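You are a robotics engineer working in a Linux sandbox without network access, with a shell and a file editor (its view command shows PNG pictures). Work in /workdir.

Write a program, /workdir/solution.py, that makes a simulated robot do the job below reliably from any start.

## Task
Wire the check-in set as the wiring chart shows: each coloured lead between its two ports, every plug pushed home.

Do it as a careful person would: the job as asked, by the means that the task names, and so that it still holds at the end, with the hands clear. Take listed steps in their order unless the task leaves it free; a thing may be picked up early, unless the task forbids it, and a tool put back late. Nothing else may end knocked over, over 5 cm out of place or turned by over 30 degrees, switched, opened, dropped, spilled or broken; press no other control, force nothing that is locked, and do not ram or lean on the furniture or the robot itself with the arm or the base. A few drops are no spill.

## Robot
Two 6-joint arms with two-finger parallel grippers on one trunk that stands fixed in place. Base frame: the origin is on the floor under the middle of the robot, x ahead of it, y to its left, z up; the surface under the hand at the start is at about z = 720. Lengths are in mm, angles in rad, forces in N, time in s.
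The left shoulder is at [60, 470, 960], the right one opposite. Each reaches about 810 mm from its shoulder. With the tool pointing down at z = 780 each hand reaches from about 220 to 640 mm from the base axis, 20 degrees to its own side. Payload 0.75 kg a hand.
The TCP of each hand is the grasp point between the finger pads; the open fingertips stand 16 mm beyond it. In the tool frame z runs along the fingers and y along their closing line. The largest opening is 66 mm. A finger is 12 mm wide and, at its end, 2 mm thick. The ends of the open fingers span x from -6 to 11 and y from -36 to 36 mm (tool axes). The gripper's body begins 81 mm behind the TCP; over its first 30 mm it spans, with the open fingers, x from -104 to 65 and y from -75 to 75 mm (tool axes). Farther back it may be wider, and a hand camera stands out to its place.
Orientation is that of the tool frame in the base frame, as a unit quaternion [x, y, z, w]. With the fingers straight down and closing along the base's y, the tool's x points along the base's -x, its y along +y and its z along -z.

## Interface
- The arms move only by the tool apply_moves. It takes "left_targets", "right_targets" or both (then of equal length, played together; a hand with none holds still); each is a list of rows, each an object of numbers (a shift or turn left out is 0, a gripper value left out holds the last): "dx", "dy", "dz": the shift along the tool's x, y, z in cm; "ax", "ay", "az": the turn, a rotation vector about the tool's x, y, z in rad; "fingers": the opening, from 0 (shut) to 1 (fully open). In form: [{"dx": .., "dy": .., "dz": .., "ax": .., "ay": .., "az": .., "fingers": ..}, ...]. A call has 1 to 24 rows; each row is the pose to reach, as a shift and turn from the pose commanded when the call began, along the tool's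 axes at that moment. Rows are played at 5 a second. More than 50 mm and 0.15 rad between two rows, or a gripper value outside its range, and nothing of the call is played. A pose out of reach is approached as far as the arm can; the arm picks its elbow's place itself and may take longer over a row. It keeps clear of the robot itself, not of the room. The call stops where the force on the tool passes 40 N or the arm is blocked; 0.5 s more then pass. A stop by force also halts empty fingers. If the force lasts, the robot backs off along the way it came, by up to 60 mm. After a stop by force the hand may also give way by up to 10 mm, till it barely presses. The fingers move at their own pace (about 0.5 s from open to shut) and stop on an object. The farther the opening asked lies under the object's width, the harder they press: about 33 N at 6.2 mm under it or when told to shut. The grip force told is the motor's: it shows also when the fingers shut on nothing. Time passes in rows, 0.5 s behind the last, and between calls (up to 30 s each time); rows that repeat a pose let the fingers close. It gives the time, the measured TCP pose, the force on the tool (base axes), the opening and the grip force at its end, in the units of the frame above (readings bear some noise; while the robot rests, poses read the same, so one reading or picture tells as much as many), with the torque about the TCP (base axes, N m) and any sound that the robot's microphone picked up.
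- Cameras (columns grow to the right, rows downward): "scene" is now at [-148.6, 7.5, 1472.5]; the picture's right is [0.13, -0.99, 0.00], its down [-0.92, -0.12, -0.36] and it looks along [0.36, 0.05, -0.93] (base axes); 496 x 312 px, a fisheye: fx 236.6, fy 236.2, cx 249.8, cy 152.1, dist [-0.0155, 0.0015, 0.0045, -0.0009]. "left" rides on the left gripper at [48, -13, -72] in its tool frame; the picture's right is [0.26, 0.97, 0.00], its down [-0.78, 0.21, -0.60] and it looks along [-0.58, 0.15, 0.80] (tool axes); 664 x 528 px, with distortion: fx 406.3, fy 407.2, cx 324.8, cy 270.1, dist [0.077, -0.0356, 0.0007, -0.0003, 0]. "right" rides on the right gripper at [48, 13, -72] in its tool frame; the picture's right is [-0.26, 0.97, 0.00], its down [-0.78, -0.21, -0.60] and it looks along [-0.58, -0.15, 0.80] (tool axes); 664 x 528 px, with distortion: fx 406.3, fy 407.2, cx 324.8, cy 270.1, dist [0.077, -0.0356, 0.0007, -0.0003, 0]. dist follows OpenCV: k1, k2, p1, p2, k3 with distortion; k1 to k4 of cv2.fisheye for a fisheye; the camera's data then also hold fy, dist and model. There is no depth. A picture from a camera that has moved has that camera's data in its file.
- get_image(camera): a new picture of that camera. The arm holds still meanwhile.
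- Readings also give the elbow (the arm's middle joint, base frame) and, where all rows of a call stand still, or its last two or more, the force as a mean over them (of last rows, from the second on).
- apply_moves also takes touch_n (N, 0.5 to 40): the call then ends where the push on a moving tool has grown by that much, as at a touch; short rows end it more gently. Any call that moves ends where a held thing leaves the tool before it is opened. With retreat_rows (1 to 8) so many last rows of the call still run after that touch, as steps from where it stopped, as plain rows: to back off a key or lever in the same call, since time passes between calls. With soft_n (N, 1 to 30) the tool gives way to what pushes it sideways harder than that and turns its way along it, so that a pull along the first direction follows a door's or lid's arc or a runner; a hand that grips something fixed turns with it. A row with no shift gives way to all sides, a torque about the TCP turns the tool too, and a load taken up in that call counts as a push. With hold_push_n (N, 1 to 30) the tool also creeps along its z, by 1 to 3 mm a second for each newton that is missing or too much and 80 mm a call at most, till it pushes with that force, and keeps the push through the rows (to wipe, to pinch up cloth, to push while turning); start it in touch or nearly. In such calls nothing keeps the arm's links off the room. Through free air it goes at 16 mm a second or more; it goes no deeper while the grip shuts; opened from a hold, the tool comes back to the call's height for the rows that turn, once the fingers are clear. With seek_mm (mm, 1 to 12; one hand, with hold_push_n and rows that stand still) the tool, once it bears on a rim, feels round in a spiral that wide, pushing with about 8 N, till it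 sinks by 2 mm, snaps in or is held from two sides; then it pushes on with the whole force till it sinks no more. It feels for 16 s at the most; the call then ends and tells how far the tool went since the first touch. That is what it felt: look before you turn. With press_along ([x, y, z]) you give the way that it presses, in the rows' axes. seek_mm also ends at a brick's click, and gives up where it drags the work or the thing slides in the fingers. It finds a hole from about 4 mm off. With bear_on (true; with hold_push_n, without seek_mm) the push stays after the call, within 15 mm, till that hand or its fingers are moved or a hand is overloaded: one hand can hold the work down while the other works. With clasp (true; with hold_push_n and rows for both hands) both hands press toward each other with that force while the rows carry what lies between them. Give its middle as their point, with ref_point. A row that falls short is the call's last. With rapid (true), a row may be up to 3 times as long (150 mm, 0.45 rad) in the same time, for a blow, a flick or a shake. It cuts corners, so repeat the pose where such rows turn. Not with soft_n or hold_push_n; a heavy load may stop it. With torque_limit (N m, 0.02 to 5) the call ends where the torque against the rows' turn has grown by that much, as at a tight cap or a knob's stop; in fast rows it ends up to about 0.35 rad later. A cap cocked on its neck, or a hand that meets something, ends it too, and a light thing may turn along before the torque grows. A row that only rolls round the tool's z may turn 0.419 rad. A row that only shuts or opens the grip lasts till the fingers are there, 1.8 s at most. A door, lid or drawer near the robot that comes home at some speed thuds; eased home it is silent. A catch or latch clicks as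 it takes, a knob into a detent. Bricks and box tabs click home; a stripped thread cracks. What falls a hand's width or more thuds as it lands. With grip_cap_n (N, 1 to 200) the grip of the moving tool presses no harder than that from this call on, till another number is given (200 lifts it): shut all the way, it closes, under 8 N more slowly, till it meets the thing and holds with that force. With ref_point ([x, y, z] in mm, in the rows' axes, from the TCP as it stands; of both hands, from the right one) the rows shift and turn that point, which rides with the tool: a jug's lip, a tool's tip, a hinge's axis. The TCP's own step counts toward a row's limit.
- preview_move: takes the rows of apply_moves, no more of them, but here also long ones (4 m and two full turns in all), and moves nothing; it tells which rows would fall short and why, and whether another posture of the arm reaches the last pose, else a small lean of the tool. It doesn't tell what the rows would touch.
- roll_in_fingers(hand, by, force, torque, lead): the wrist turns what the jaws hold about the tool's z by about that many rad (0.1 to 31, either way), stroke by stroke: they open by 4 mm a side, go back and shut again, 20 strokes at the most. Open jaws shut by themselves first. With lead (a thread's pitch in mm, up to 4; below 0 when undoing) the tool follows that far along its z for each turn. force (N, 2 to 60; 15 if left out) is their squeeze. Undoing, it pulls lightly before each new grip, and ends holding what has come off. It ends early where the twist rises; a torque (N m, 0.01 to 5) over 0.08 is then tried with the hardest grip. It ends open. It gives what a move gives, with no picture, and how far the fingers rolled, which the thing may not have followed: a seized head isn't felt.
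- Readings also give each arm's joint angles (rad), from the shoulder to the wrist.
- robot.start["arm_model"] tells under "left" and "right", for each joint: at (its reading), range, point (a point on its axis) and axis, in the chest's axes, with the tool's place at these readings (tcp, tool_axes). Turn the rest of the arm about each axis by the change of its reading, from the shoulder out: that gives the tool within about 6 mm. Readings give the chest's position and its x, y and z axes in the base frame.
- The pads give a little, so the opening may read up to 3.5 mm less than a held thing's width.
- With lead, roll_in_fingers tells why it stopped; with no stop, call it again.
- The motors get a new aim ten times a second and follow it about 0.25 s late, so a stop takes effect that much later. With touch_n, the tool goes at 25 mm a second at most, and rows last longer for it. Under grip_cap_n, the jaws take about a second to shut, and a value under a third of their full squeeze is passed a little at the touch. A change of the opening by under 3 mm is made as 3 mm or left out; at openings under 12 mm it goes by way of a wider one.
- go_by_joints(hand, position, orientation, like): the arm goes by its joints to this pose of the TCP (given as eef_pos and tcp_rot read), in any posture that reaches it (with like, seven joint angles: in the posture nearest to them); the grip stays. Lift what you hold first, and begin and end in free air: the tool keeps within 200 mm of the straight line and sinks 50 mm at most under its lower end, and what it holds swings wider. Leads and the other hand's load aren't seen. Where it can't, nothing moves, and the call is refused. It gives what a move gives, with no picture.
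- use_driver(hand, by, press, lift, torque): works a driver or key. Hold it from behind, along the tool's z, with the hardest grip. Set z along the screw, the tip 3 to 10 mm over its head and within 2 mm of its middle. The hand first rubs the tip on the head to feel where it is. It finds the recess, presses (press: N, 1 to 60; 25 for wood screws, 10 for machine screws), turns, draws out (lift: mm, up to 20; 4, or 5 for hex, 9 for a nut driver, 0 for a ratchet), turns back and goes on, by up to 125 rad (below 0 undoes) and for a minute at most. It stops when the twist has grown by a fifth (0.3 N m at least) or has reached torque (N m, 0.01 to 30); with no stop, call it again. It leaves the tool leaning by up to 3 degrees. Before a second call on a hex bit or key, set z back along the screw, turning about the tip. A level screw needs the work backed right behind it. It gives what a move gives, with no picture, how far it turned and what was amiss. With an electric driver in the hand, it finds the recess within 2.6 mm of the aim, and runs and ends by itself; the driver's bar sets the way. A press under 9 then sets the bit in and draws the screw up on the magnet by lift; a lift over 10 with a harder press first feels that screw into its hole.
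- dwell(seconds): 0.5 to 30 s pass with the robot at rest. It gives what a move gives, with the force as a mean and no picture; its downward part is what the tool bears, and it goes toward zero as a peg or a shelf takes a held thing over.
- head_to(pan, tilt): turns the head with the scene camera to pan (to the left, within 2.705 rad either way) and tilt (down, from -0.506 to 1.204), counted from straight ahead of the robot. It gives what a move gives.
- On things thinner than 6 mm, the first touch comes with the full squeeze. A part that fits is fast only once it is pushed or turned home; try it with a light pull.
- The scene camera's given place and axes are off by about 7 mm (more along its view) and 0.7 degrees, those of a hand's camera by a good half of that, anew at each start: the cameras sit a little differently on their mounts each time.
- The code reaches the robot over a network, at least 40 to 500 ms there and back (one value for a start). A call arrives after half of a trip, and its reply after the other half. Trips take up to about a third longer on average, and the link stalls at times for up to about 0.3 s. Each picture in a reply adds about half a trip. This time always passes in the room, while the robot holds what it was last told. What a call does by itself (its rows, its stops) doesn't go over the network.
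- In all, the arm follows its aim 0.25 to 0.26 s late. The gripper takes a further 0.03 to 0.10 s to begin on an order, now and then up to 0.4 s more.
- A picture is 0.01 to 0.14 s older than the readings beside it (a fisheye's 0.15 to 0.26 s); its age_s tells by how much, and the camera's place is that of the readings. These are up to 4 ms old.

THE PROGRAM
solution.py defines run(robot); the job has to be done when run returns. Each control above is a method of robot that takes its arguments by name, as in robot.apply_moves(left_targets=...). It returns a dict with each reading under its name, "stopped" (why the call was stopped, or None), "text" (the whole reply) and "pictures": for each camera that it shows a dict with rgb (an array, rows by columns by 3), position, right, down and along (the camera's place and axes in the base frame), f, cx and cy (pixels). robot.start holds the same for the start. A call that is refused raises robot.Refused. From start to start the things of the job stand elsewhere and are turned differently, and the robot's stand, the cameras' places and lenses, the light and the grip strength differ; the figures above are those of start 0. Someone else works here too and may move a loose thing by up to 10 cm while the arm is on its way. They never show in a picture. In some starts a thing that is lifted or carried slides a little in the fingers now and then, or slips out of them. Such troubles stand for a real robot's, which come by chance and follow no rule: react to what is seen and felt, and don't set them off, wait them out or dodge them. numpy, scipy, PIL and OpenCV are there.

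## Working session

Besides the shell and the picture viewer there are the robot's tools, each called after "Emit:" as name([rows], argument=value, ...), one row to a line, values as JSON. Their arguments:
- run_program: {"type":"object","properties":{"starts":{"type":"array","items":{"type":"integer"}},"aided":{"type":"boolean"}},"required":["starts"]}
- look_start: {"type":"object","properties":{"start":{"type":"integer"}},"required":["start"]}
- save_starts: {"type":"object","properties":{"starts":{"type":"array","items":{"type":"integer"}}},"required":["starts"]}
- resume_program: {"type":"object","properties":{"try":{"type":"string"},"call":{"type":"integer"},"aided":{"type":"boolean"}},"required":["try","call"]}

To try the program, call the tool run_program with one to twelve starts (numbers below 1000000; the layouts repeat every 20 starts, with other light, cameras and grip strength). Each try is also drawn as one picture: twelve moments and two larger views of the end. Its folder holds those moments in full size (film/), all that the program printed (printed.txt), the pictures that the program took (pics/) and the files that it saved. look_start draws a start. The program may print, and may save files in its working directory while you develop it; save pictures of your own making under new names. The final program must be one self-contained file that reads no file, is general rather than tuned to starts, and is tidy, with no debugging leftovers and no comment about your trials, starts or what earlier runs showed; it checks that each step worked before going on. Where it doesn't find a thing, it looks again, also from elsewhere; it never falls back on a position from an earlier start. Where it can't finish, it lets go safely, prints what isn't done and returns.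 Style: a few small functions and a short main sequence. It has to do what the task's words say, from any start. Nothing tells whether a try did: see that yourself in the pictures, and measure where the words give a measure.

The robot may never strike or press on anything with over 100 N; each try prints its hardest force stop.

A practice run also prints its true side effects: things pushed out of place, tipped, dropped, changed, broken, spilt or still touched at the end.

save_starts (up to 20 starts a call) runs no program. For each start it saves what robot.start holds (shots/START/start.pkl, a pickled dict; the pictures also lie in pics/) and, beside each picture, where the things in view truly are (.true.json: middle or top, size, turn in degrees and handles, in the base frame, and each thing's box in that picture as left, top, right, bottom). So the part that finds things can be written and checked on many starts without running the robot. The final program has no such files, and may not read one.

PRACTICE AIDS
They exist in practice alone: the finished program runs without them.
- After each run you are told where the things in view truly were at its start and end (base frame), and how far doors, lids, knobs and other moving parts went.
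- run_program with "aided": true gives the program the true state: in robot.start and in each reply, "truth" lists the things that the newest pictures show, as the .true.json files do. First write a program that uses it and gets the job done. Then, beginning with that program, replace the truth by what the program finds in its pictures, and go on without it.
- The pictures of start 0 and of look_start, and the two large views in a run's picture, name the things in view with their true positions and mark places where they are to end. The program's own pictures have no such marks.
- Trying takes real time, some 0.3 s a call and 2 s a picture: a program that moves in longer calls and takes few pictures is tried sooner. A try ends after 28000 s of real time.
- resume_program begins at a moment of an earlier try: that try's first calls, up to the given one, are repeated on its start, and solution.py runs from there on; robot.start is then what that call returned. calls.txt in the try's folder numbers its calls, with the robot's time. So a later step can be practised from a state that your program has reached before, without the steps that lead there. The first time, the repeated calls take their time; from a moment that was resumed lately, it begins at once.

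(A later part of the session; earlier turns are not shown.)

View /workdir/tmp/sc.png

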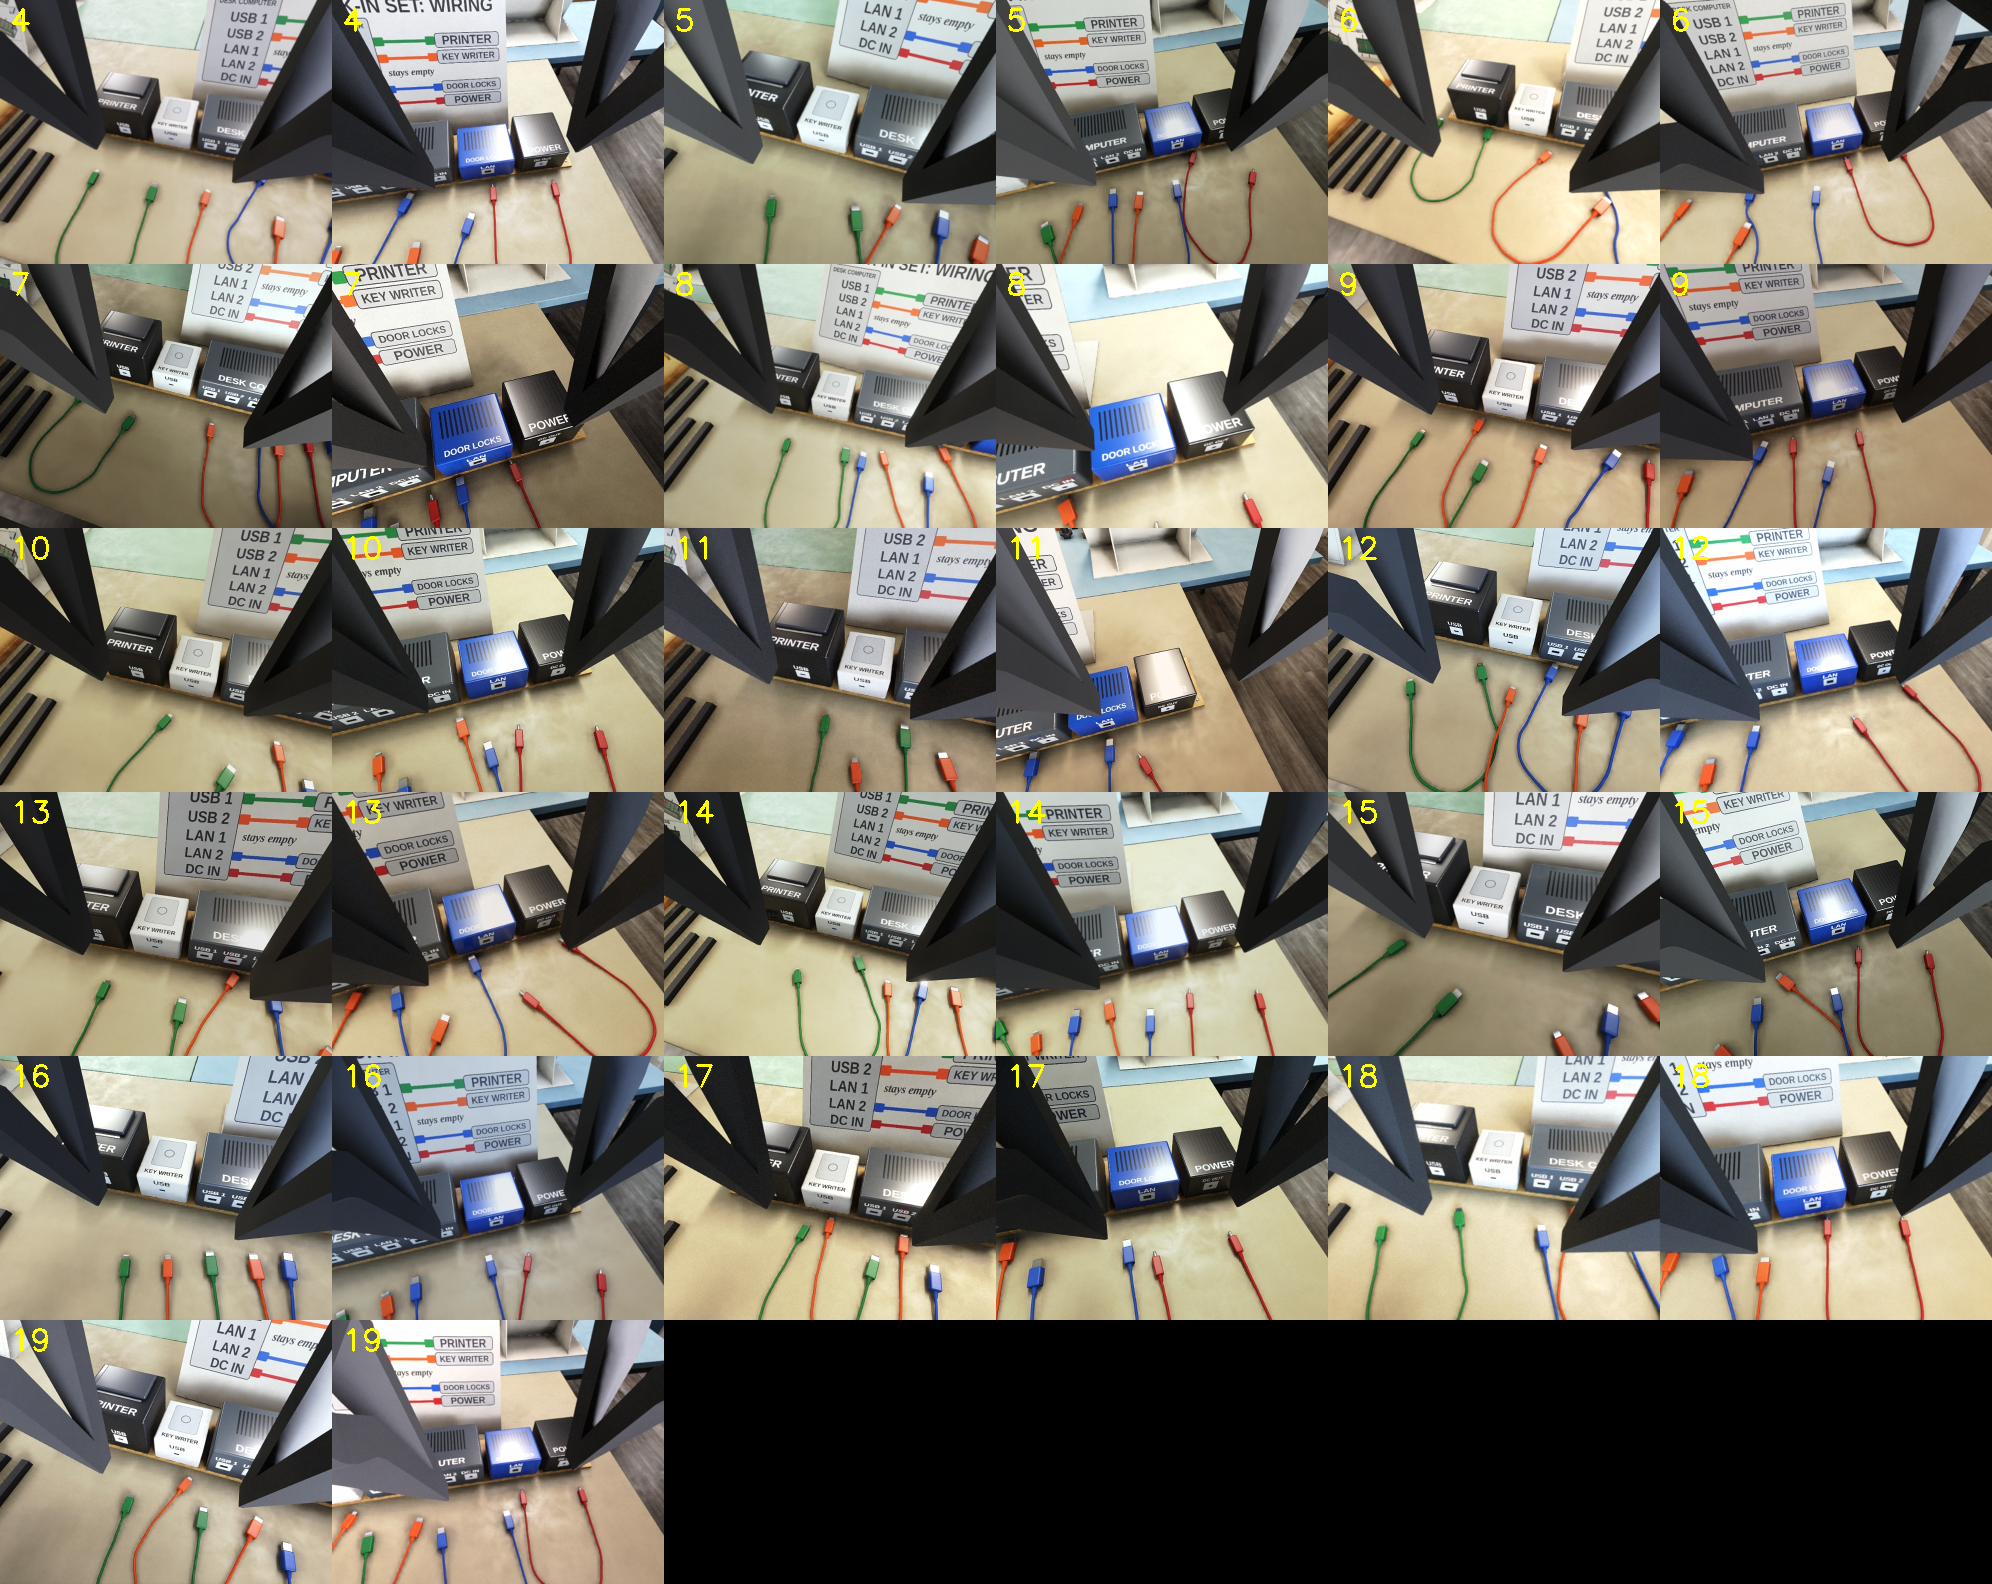

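```bash
cd /workdir; cat > dev/base0.py <<'E'
import pickle
import numpy as np
from scipy.spatial.transform import Rotation as Rot

DOWN = np.diag([-1.0, 1.0, -1.0])
def tool_rot(yaw=0.0, pitch=0.0):
    return (Rot.from_euler('z', yaw, degrees=True) * Rot.from_euler('y', -pitch, degrees=True)).as_matrix() @ DOWN

LOG=[]
class Arm:
    def __init__(s, robot, side):
        s.robot, s.side = robot, side
        s.last = robot.start
        s.cp, s.cR = s.pos(), s.rot()
    def pos(s): return np.array(s.last[s.side+'_eef_pos'], float)
    def rot(s): return Rot.from_quat(s.last[s.side+'_tcp_rot']).as_matrix()
    def go(s, p, R=None, fingers=None, step=30, astep=0.12, hold=1, **kw):
        R = s.cR if R is None else R
        p = np.array(p, float)
        while True:
            d = s.cR.T @ (p - s.cp); a = Rot.from_matrix(s.cR.T @ R).as_rotvec()
            n = max(1, int(np.ceil(max(np.linalg.norm(d)/step, np.linalg.norm(a)/astep))))
            m = min(n, 24-hold)
            rows = []
            for k in list(range(1, m+1))+[m]*hold:
                r = dict(zip(['dx','dy','dz','ax','ay','az'], map(float, np.r_[d*k/n/10, a*k/n])))
                if fingers is not None: r['fingers'] = fingers
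                rows.append(r)
            s.last = s.robot.apply_moves(**{s.side+'_targets': rows}, **kw)
            s.cp = s.cp + s.cR @ d*m/n; s.cR = s.cR @ Rot.from_rotvec(a*m/n).as_matrix()
            if m == n or s.last['stopped']: break
        print(s.side, 't', s.last['time_s'], 'cmd', s.cp.round(1), 'err', (s.pos()-s.cp).round(1), 'rot', np.degrees(Rot.from_matrix(s.rot()@s.cR.T).as_rotvec()).round(2), 'F', s.last[s.side+'_contact_force'], 'w', s.last[s.side+'_width'], s.last['stopped'], list(s.last.get('pictures',{})))
        return s.last
    def shot(s, tag=''):
        r = s.robot.get_image(camera=s.side)
        LOG.append(dict(tag=tag, side=s.side, r=r, last=s.last))
        return r
def save():
    pickle.dump(LOG, open('log.pkl','wb'))
E
cat dev/base0.py > solution.py; cat >> solution.py <<'E'
def run(robot):
    L, R = Arm(robot,'left'), Arm(robot,'right')
    print(robot.start.get('truth'))
    r=R.go([350,-330,1000], tool_rot(0,0))
    print(r['text'])
    r=L.go([430,170,860], tool_rot(0,20))
    r=L.shot(); print(r['text'], r.keys())
    for y in [200,140,80,20,-40]:
        L.go([470,y,790], tool_rot(0,25)); L.shot()
    L.go([470,20,790], tool_rot(0,25), fingers=0.25); L.shot()
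    L.go([470,20,790], tool_rot(0,25), fingers=0.0); L.shot()
    L.go([440,60,770], tool_rot(0,0), fingers=1.0); L.shot()
    L.go([350,250,950], tool_rot(0,0))
    for y in [-280,-220,-160,-100,-40, 20]:
        R.go([470,y,790], tool_rot(0,25)); R.shot()
    R.go([420,-170,770], tool_rot(0,0), fingers=1.0); R.shot()
    R.go([350,-330,1000], tool_rot(0,0))
    save()
E
```

```text
(no output)
```

Emit:
run_program(starts=[0], aided=true)

```text
start 0: the program ran to its end; ended at 33 s after 35 calls; force stops 0; side effects: none; picture: runs/003_start0/film.png
truly, at the start (base frame, mm): green lead middle [372.0, 82.0, 723.0]; green plug middle [468.0, 168.0, 725.0], turned -78.0 degrees; green plug middle [494.0, 39.0, 725.0], turned -79.0 degrees; orange lead middle [368.0, 39.0, 724.0]; orange plug middle [481.0, 92.0, 725.0], turned -94.0 degrees; orange plug middle [474.0, -39.0, 725.0], turned -97.0 degrees; blue lead middle [345.0, -146.0, 723.0]; blue plug middle [454.0, -73.0, 727.0], turned -85.0 degrees; blue plug middle [462.0, -205.0, 727.0], turned -88.0 degrees; red lead middle [339.0, -161.0, 724.0]; red plug middle [479.0, -156.0, 726.0], turned -113.0 degrees; red plug middle [398.0, -264.0, 726.0], turned -111.0 degrees; short rail middle [375.0, 397.0, 728.0], turned 0.0 degrees
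truly, at the end (base frame, mm): green lead middle [372.0, 82.0, 723.0]; green plug middle [468.0, 168.0, 725.0], turned -78.0 degrees; green plug middle [494.0, 39.0, 725.0], turned -79.0 degrees; orange lead middle [368.0, 39.0, 724.0]; orange plug middle [481.0, 92.0, 725.0], turned -94.0 degrees; orange plug middle [474.0, -39.0, 725.0], turned -97.0 degrees; blue lead middle [345.0, -146.0, 723.0]; blue plug middle [462.0, -205.0, 727.0], turned -88.0 degrees; red lead middle [339.0, -161.0, 724.0]; red plug middle [479.0, -156.0, 726.0], turned -113.0 degrees; red plug middle [398.0, -264.0, 726.0], turned -111.0 degrees; short rail middle [375.0, 397.0, 728.0], turned 0.0 degrees; short rail middle [375.0, 443.0, 728.0], turned 0.0 degrees; long rail middle [430.0, 489.0, 728.0], turned 0.0 degrees; long rail middle [430.0, 535.0, 728.0], turned 0.0 degrees; side wall middle [475.0, 588.0, 754.0], turned 0.0 degrees
t_torque: [-0.03, 0.08, -0.11]
right_width: 65.9
right_gripper_force: 0.1
right_joint angles: [0.456, -0.091, 0.0, 1.881, 0.003, 1.358, 0.452]
right_elbow: [89.0, -456.0, 1264.0]
right joints allow a turn about the tool's z of: [2.618, -3.491]
chest position: [0.2, -0.0, 960.0]
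chest axes: [[1.0, 0.0, 0.0], [0.0, 1.0, 0.0], [0.0, 0.0, 1.0]]
head pan, tilt: [0.127, 1.201]
left t 4.0 cmd [430. 170. 860.] err [-0.3 -4.   0.5] rot [-0.43  0.3  -0.19] F [4.3, -3.7, -0.5] w 65.9 None []
taken dict_keys(['stopped', 'text', 'taken', 'truth', 'pictures'])
left t 5.5 cmd [470. 200. 790.] err [ 1.1 -5.8  5.4] rot [-0.62  0.04 -0.37] F [0.4, -2.1, 3.8] w 65.9 None []
left t 7.1 cmd [470. 140. 790.] err [-0.7  1.8  2.5] rot [-0.05  0.04  0.22] F [-6.9, 7.8, 2.2] w 65.9 None []
left t 8.4 cmd [470.  80. 790.] err [-2.   0.8  2.5] rot [-0.02  0.04  0.11] F [-8.0, 9.6, 2.8] w 65.9 None []
left t 9.7 cmd [470.  20. 790.] err [-1.   0.9  2.2] rot [-0.12  0.04  0.56] F [-10.4, 13.9, 2.2] w 65.9 None []
left t 10.9 cmd [470. -40. 790.] err [-1.5  5.3  0.6] rot [0.04 0.18 0.36] F [-10.7, 17.2, 1.9] w 65.9 None []
left t 12.4 cmd [470.  20. 790.] err [ -3.5   5.  -11.8] rot [0.58 0.76 0.01] F [10.5, -15.1, -6.1] w 16.2 None []
left t 13.7 cmd [470.  20. 790.] err [ -3.1   5.2 -11.7] rot [ 0.75  0.65 -0.19] F [9.6, -13.5, -4.6] w 0.0 None []
left t 15.5 cmd [440.  60. 770.] err [-2.3  3.1  1.3] rot [-0.34  0.23 -0.  ] F [-10.4, 10.3, 2.2] w 65.9 None []
left t 18.4 cmd [350. 250. 950.] err [-1.6  1.9 -3.5] rot [-0.57  0.23 -0.11] F [7.1, -6.7, -0.9] w 65.9 None []
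right t 21.0 cmd [ 470. -280.  790.] err [-1.2 -2.7  1.2] rot [-0.04  0.29 -0.36] F [-6.2, -4.6, 4.6] w 65.9 None []
right t 22.4 cmd [ 470. -220.  790.] err [-1.  -1.3  1.1] rot [-0.27  0.18  0.17] F [-6.3, -6.2, 3.4] w 65.9 None []
right t 23.7 cmd [ 470. -160.  790.] err [-0.6 -1.9  1. ] rot [-0.39  0.18  0.15] F [-6.8, -7.4, 2.8] w 65.9 None []
right t 25.0 cmd [ 470. -100.  790.] err [ 0.4 -1.8  1.1] rot [-0.5   0.04  0.12] F [-7.8, -9.3, 3.2] w 65.9 None []
right t 26.4 cmd [470. -40. 790.] err [ 0.3 -1.7  0.5] rot [-0.4   0.15 -0.32] F [-10.1, -12.6, 2.0] w 65.9 None []
right t 27.7 cmd [470.  20. 790.] err [ 1.5 -0.5 -0.2] rot [-0.51  0.04 -0.35] F [-12.8, -18.2, 2.2] w 65.9 None []
right t 30.0 cmd [ 420. -170.  770.] err [-1.2  1.6 -6.8] rot [-0.46  0.34 -0.23] F [8.1, 8.1, -5.6] w 65.9 None []
right t 33.0 cmd [ 350. -330. 1000.] err [ 0.4  1.8 -3.9] rot [ 0.11  0.34 -0.11] F [3.1, 3.3, -2.0] w 65.9 None []
```

```bash
cd /workdir; ls runs/003_start0 runs/003_start0/pics; cat runs/003_start0/calls.txt | head -12; cat > dev/show.py <<'E'
import sys, glob, cv2, numpy as np
# show.py out cols scale files...
out, cols, sc = sys.argv[1], int(sys.argv[2]), float(sys.argv[3])
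ims=[]
for f in sys.argv[4:]:
    im=cv2.imread(f)
    if 'left' in f.split('/')[-1] or 'right' in f.split('/')[-1]: im=im[::-1,::-1].copy()
    im=cv2.resize(im,(int(664*sc),int(528*sc)),interpolation=cv2.INTER_AREA if sc<1 else cv2.INTER_CUBIC)
    cv2.putText(im,f.split('/')[-1][:-4],(5,18),0,.55,(0,255,255),2)
    ims.append(im)
while len(ims)%cols: ims.append(ims[0]*0)
cv2.imwrite(out,np.vstack([np.hstack(ims[i:i+cols]) for i in range(0,len(ims),cols)]))
E
python3 dev/show.py tmp/a.png 3 1 $(ls runs/003_start0/pics/*left.png | tail -n 9); python3 dev/show.py tmp/b.png 3 1 $(ls runs/003_start0/pics/*right.png | tail -n 6)
```

```text
runs/003_start0:
calls.txt
film
film.png
log.pkl
pics
printed.txt
solution.py

runs/003_start0/pics:
000_left.json
000_left.png
000_right.json
000_right.png
000_scene.json
000_scene.png
003_left.json
003_left.png
006_left.json
006_left.png
008_left.json
008_left.png
010_left.json
010_left.png
012_left.json
012_left.png
015_left.json
015_left.png
017_left.json
017_left.png
019_left.json
019_left.png
021_left.json
021_left.png
025_right.json
025_right.png
027_right.json
027_right.png
030_right.json
030_right.png
032_right.json
032_right.png
034_right.json
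034_right.png
036_right.json
036_right.png
039_right.json
039_right.png
1 1.8 s apply_moves
2 4.0 s apply_moves
3 4.1 s get_image
4 5.5 s apply_moves
5 5.6 s get_image
6 7.1 s apply_moves
7 7.2 s get_image
8 8.4 s apply_moves
9 8.5 s get_image
10 9.7 s apply_moves
11 9.8 s get_image
12 10.9 s apply_moves
```

View /workdir/tmp/a.png

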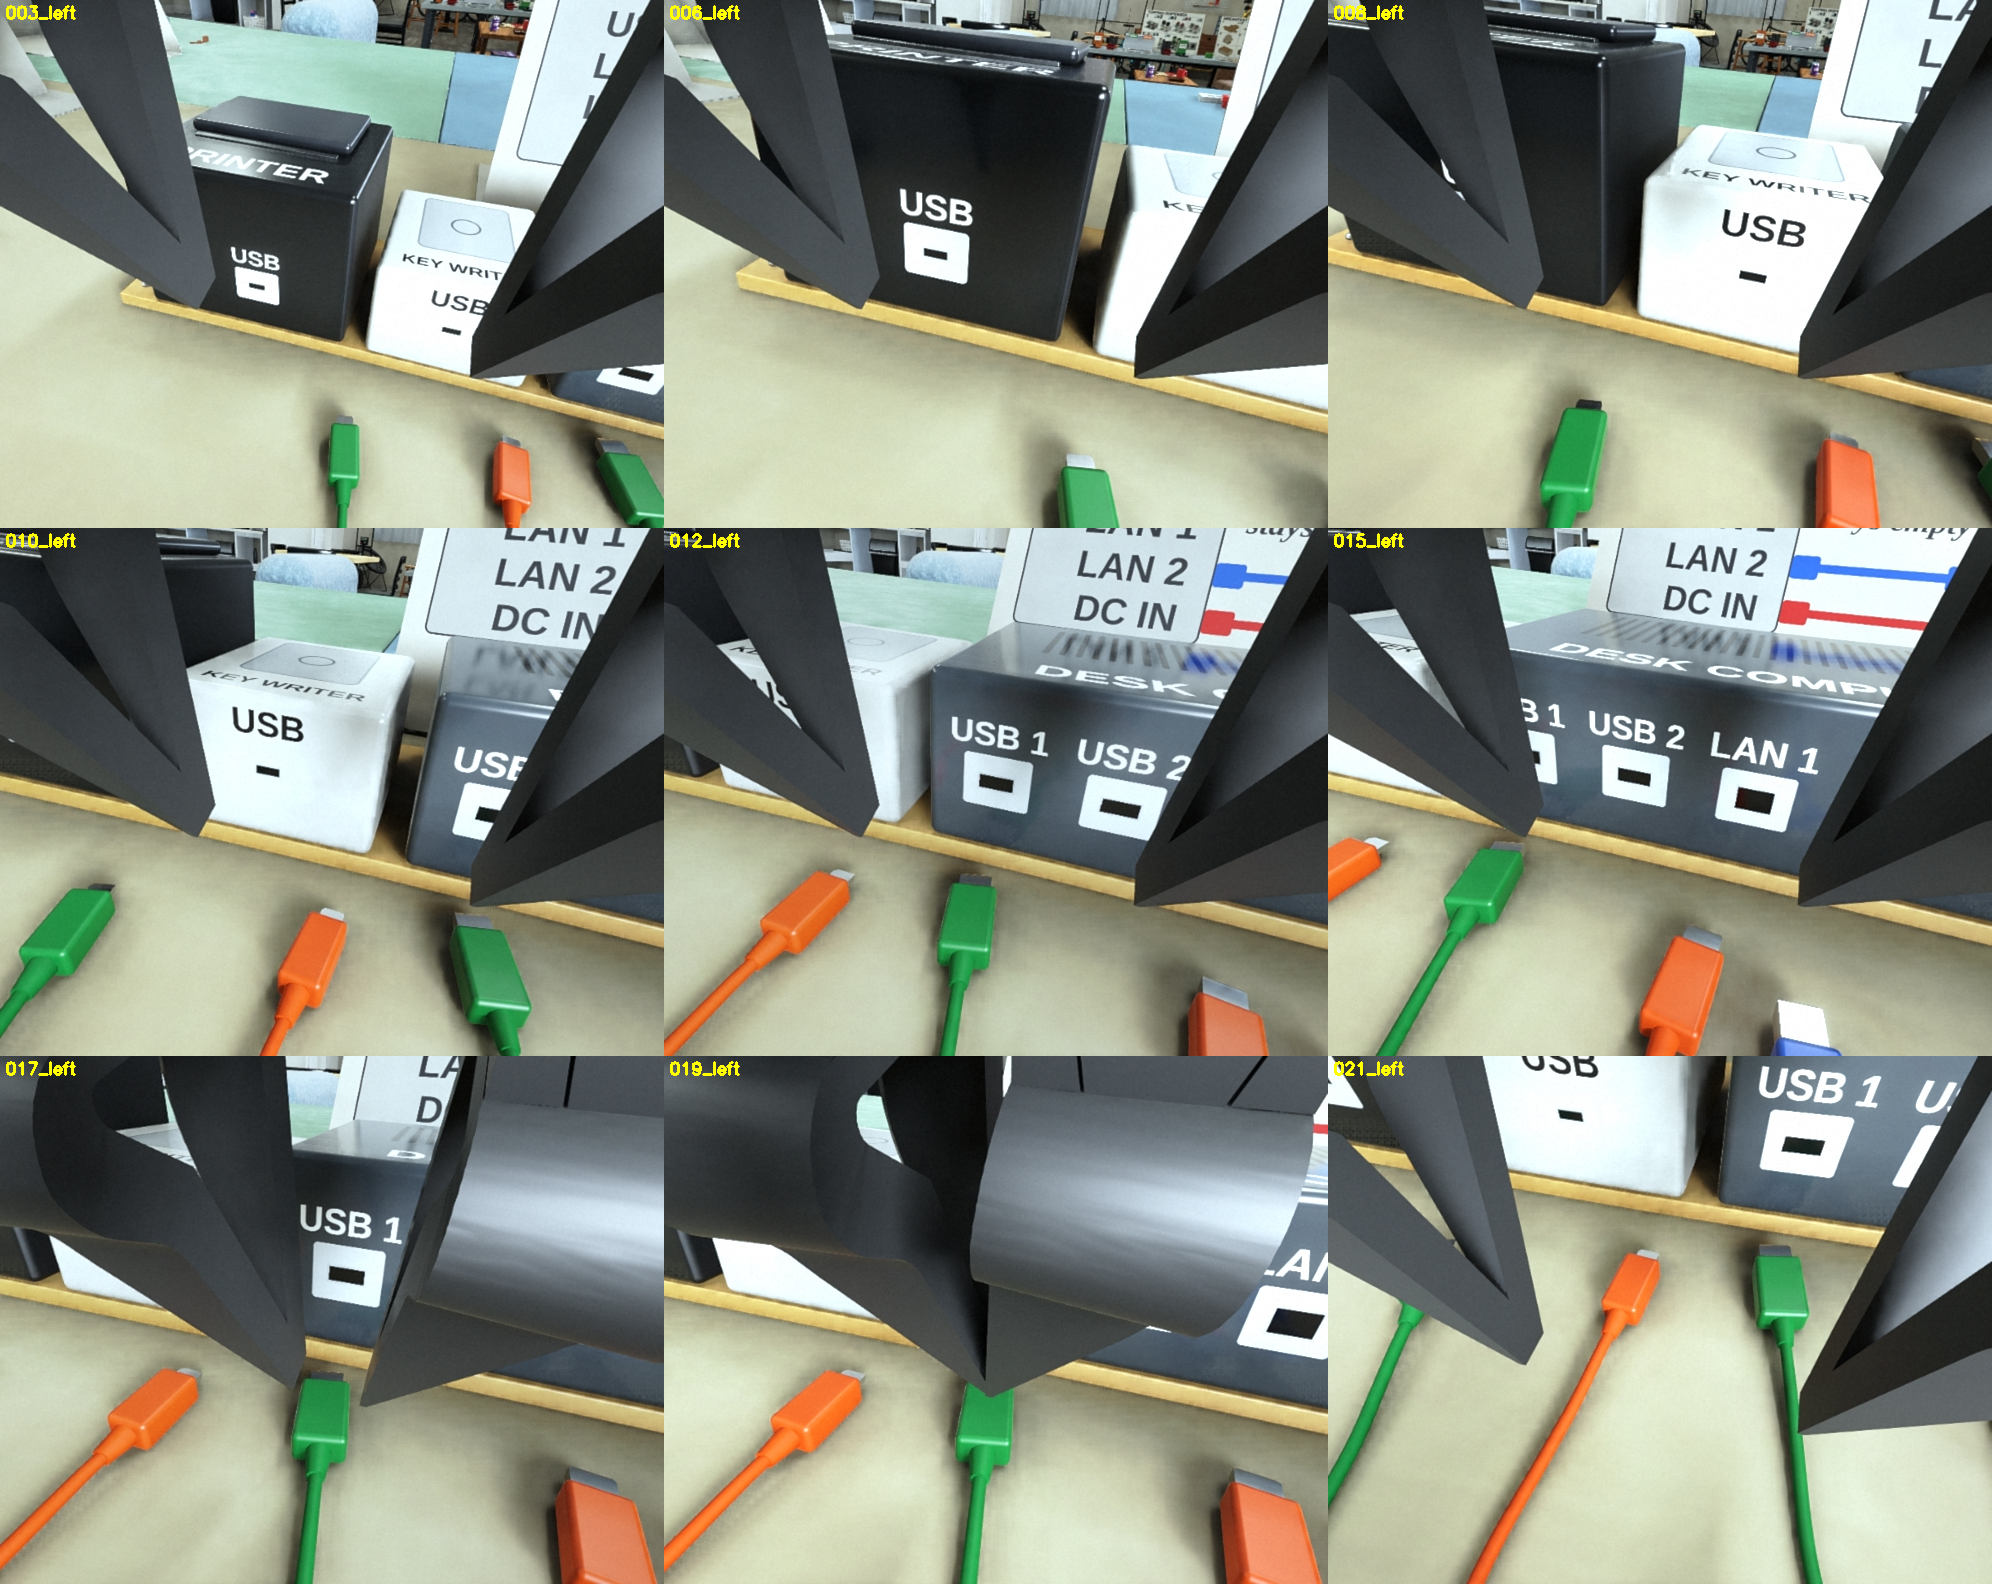

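View /workdir/tmp/b.png

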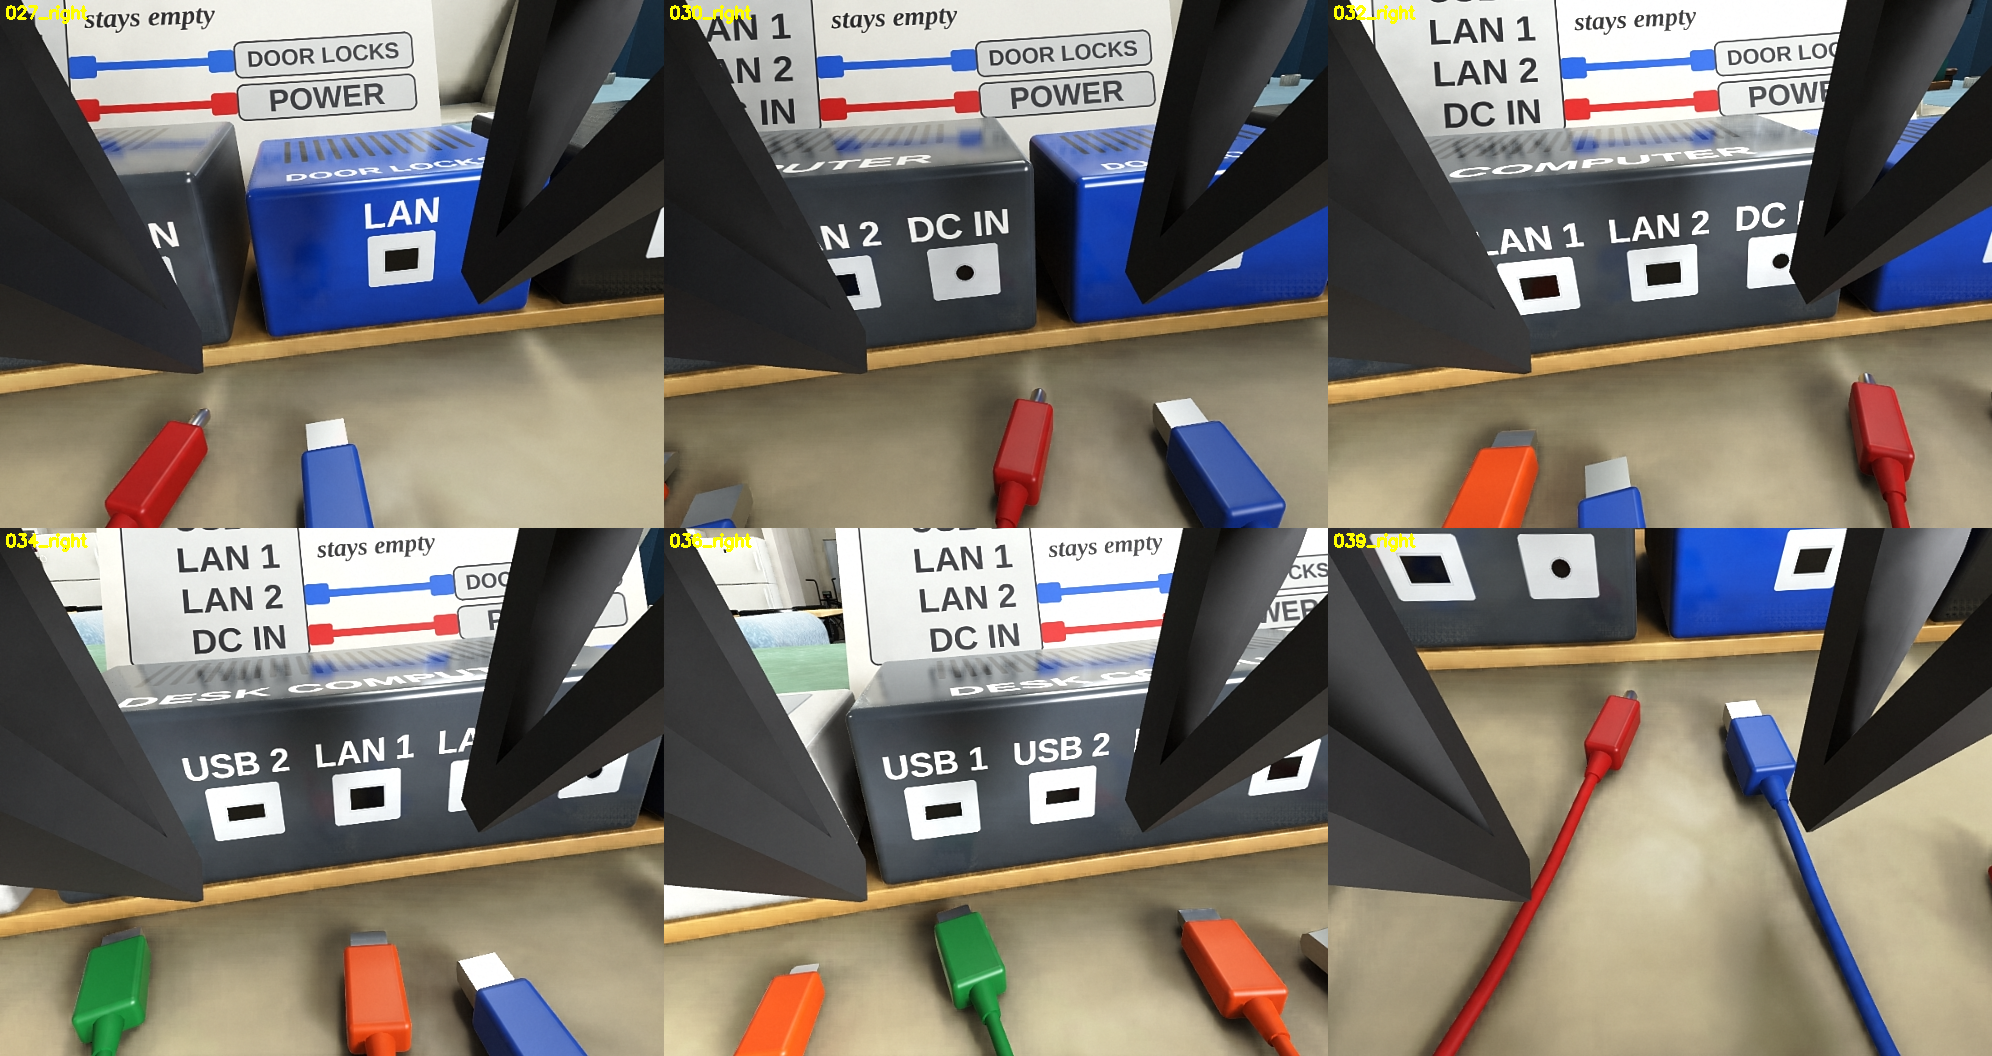

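View /workdir/runs/003_start0/film.png

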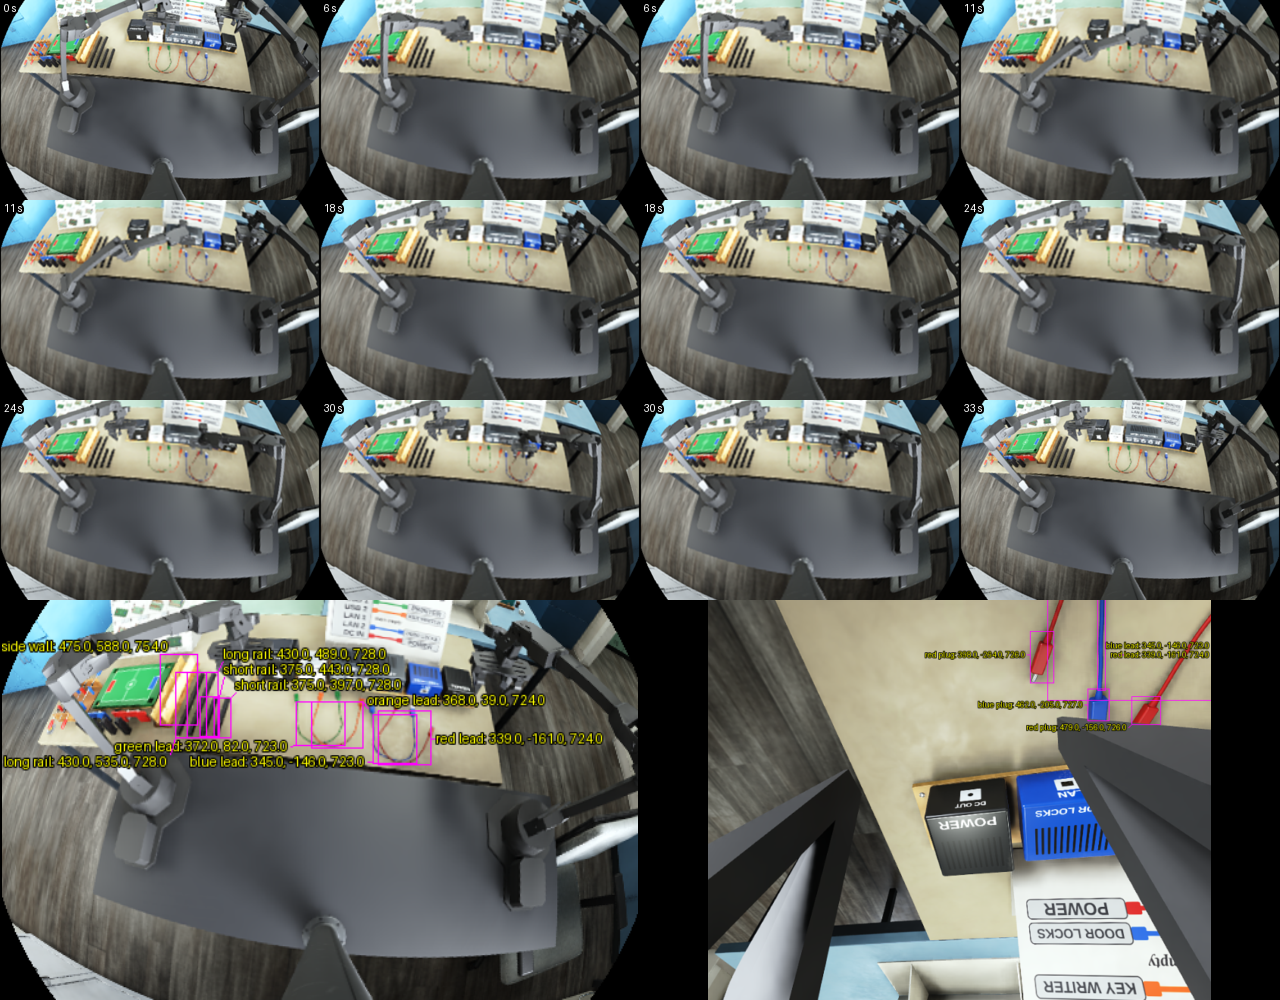

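```bash
cd /workdir; cat > dev/geo.py <<'E'
import pickle, numpy as np, cv2
from scipy.spatial.transform import Rotation as Rot
def KD(p):
    return np.array([[p['f'],0,p['cx']],[0,p['fy'],p['cy']],[0,0,1.]]), np.array(p['dist'],float)
def camR(p):
    R=np.array([p['right'],p['down'],p['along']]).T
    u,s,vt=np.linalg.svd(R); return u@vt
def rays(p,uv):
    K,D=KD(p); n=cv2.undistortPoints(np.array(uv,float).reshape(-1,1,2),K,D).reshape(-1,2)
    return np.c_[n,np.ones(len(n))]
def proj(p,X):
    K,D=KD(p); return cv2.projectPoints(np.array(X,float).reshape(-1,3),np.zeros(3),np.zeros(3),K,D)[0].reshape(-1,2)
E
cat > dev/t2.py <<'E'
import sys; sys.path.insert(0,'dev')
from geo import *
L=pickle.load(open('runs/003_start0/log.pkl','rb'))
P=[l['r']['pictures'][l['side']] for l in L]
print([ (i,l['side']) for i,l in enumerate(L)])
def fl(u,v): return (663-u%664,527-v%528)
obs={'printer':[(0,257,286),(1,935,254)],'kw':[(0,451,330),(2,1752,276),(3,268,771),(8,1570,1115)],
'usb1':[(4,995,782),(6,346,1275),(8,1803,1146),(14,943,811)],'usb2':[(4,1120,808),(5,1634,777),(13,246,812),(14,1062,796)],
'lan1':[(5,1754,800),(12,1539,287),(13,367,797)],'lan2':[(12,1663,273),(15,1424,570)],'dc':[(11,965,272),(12,1781,261),(15,1561,568)],'door':[(10,401,259),(15,1812,560)]}
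for k,o in obs.items():
    A=np.zeros((3,3));b=np.zeros(3);ls=[]
    for i,u,v in o:
        d=camR(P[i])@rays(P[i],[fl(u,v)])[0]; d/=np.linalg.norm(d)
        M=np.eye(3)-np.outer(d,d);A+=M;b+=M@P[i]['position'];ls.append((M,P[i]['position']))
    X=np.linalg.solve(A,b); print(k,X.round(1),[np.linalg.norm(M@(X-c)).round(1) for M,c in ls])
print(L[1]['r']['truth'])
print(L[1]['last']['text'])
E
python3 dev/t2.py
```

```text
[(0, 'left'), (1, 'left'), (2, 'left'), (3, 'left'), (4, 'left'), (5, 'left'), (6, 'left'), (7, 'left'), (8, 'left'), (9, 'right'), (10, 'right'), (11, 'right'), (12, 'right'), (13, 'right'), (14, 'right'), (15, 'right')]
printer [540.4 234.2 753.6] [np.float64(0.4), np.float64(0.4)]
kw [525.  120.2 764.6] [np.float64(2.9), np.float64(0.6), np.float64(1.8), np.float64(2.4)]
usb1 [523.5  34.1 763.2] [np.float64(1.4), np.float64(1.2), np.float64(4.4), np.float64(6.3)]
usb2 [522.7 -14.4 761.8] [np.float64(4.5), np.float64(4.5), np.float64(5.4), np.float64(6.7)]
lan1 [530.8 -63.1 757.9] [np.float64(7.0), np.float64(3.3), np.float64(6.0)]
lan2 [ 529.1 -113.2  759.4] [np.float64(4.1), np.float64(4.1)]
dc [ 523.3 -158.6  758.7] [np.float64(1.7), np.float64(5.3), np.float64(3.6)]
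door [ 521.2 -257.   756.5] [np.float64(1.6), np.float64(1.6)]
[{'name': 'green lead', 'centre': [372.0, 82.0, 723.0], 'corners': [[473.0, 35.0, 725.0], [449.0, 164.0, 725.0], [318.0, 118.0, 722.0], [335.0, 30.0, 722.0]], 'top_z': 726.0}, {'name': 'green plug', 'centre': [468.0, 168.0, 725.0], 'size': [14.0, 11.0, 42.0], 'yaw': -78.0, 'tilt': 90, 'foot_top_z': [720.0, 731.0]}, {'name': 'green plug', 'centre': [494.0, 39.0, 725.0], 'size': [17.0, 11.0, 46.0], 'yaw': -79.0, 'tilt': 90, 'foot_top_z': [720.0, 731.0]}, {'name': 'orange lead', 'centre': [368.0, 39.0, 724.0], 'corners': [[462.0, 94.0, 725.0], [328.0, 91.0, 725.0], [315.0, 3.0, 723.0], [454.0, -37.0, 725.0]], 'top_z': 726.0}, {'name': 'orange plug', 'centre': [481.0, 92.0, 725.0], 'size': [14.0, 11.0, 42.0], 'yaw': -94.0, 'tilt': 90, 'foot_top_z': [720.0, 731.0]}, {'name': 'orange plug', 'centre': [474.0, -39.0, 725.0], 'size': [17.0, 11.0, 46.0], 'yaw': -97.0, 'tilt': 90, 'foot_top_z': [720.0, 731.0]}, {'name': 'blue lead', 'centre': [345.0, -146.0, 723.0], 'corners': [[440.0, -205.0, 727.0], [433.0, -75.0, 727.0], [297.0, -99.0, 722.0], [295.0, -193.0, 722.0]], 'top_z': 728.0}, {'name': 'blue plug', 'centre': [454.0, -73.0, 727.0], 'size': [16.0, 15.0, 48.0], 'yaw': -85.0, 'tilt': 90, 'foot_top_z': [720.0, 735.0]}, {'name': 'blue plug', 'centre': [462.0, -205.0, 727.0], 'size': [16.0, 15.0, 48.0], 'yaw': -88.0, 'tilt': 90, 'foot_top_z': [720.0, 735.0]}, {'name': 'red lead', 'centre': [339.0, -161.0, 724.0], 'corners': [[460.0, -147.0, 726.0], [329.0, -101.0, 724.0], [269.0, -176.0, 724.0], [378.0, -256.0, 726.0]], 'top_z': 726.0}, {'name': 'red plug', 'centre': [479.0, -156.0, 726.0], 'size': [13.0, 12.0, 46.0], 'yaw': -113.0, 'tilt': 90, 'foot_top_z': [720.0, 732.0]}, {'name': 'red plug', 'centre': [398.0, -264.0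, 726.0], 'size': [13.0, 12.0, 46.0], 'yaw': -111.0, 'tilt': 90, 'foot_top_z': [720.0, 732.0]}, {'name': 'short rail', 'centre': [375.0, 397.0, 728.0], 'size': [148.0, 14.0, 16.0], 'yaw': 0.0, 'tilt': 0, 'foot_top_z': [720.0, 736.0]}, {'name': 'short rail', 'centre': [375.0, 443.0, 728.0], 'size': [148.0, 14.0, 16.0], 'yaw': 0.0, 'tilt': 0, 'foot_top_z': [720.0, 736.0]}, {'name': 'long rail', 'centre': [430.0, 489.0, 728.0], 'size': [268.0, 14.0, 16.0], 'yaw': 0.0, 'tilt': 0, 'foot_top_z': [720.0, 736.0]}, {'name': 'long rail', 'centre': [430.0, 535.0, 728.0], 'size': [268.0, 14.0, 16.0], 'yaw': 0.0, 'tilt': 0, 'foot_top_z': [720.0, 736.0]}]
time_s: 5.5
left_eef_pos: [471.1, 194.2, 795.4]
left_tcp_rot: [0.002, 0.976, -0.006, 0.216]
left_contact_force: [0.4, -2.1, 3.8]
left_torque: [0.08, 0.1, 0.01]
left_width: 65.9
left_gripper_force: 0.0
left_joint angles: [0.696, 0.555, 0.0, 1.777, -0.548, 0.524, 1.131]
left_elbow: [219.9, 336.0, 1183.0]
right_eef_pos: [350.1, -327.3, 999.2]
right_tcp_rot: [-0.001, 1.0, 0.0, -0.003]
right_contact_force: [6.7, 3.3, 1.2]
right_torque: [-0.04, 0.08, -0.09]
right_width: 65.9
right_gripper_force: 0.1
right_joint angles: [0.454, -0.093, 0.0, 1.883, 0.003, 1.358, 0.452]
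right_elbow: [88.0, -456.1, 1264.1]
left joints allow a turn about the tool's z of: [4.189, -1.92]
chest position: [0.2, -0.0, 960.0]
chest axes: [[1.0, 0.0, 0.0], [0.0, 1.0, 0.0], [0.0, 0.0, 1.0]]
head pan, tilt: [0.127, 1.201]
```

```bash
cd /workdir; cat > dev/crop.py <<'E'
import sys, cv2, numpy as np
# crop.py out cols scale size file:u,v ...  (u,v in the flipped picture)
out, cols, sc, sz = sys.argv[1], int(sys.argv[2]), float(sys.argv[3]), int(sys.argv[4])
ims=[]
for a in sys.argv[5:]:
    f,c=a.split(':'); u,v=map(int,c.split(','))
    im=cv2.imread(f)[::-1,::-1]
    im=cv2.getRectSubPix(im.copy(),(sz,sz),(u+.5,v+.5))
    ims.append(cv2.resize(im,None,fx=sc,fy=sc,interpolation=cv2.INTER_CUBIC))
while len(ims)%cols: ims.append(ims[0]*0)
cv2.imwrite(out,np.vstack([np.hstack(ims[i:i+cols]) for i in range(0,len(ims),cols)]))
E
P=runs/003_start0/pics; python3 dev/crop.py tmp/a.png 4 3.5 130 $P/006_left.png:271,254 $P/021_left.png:475,90 $P/039_right.png:100,45 $P/039_right.png:232,45 $P/008_left.png:250,460 $P/039_right.png:285,210 $P/039_right.png:430,220 $P/034_right.png:378,450
```

```text
(no output)
```

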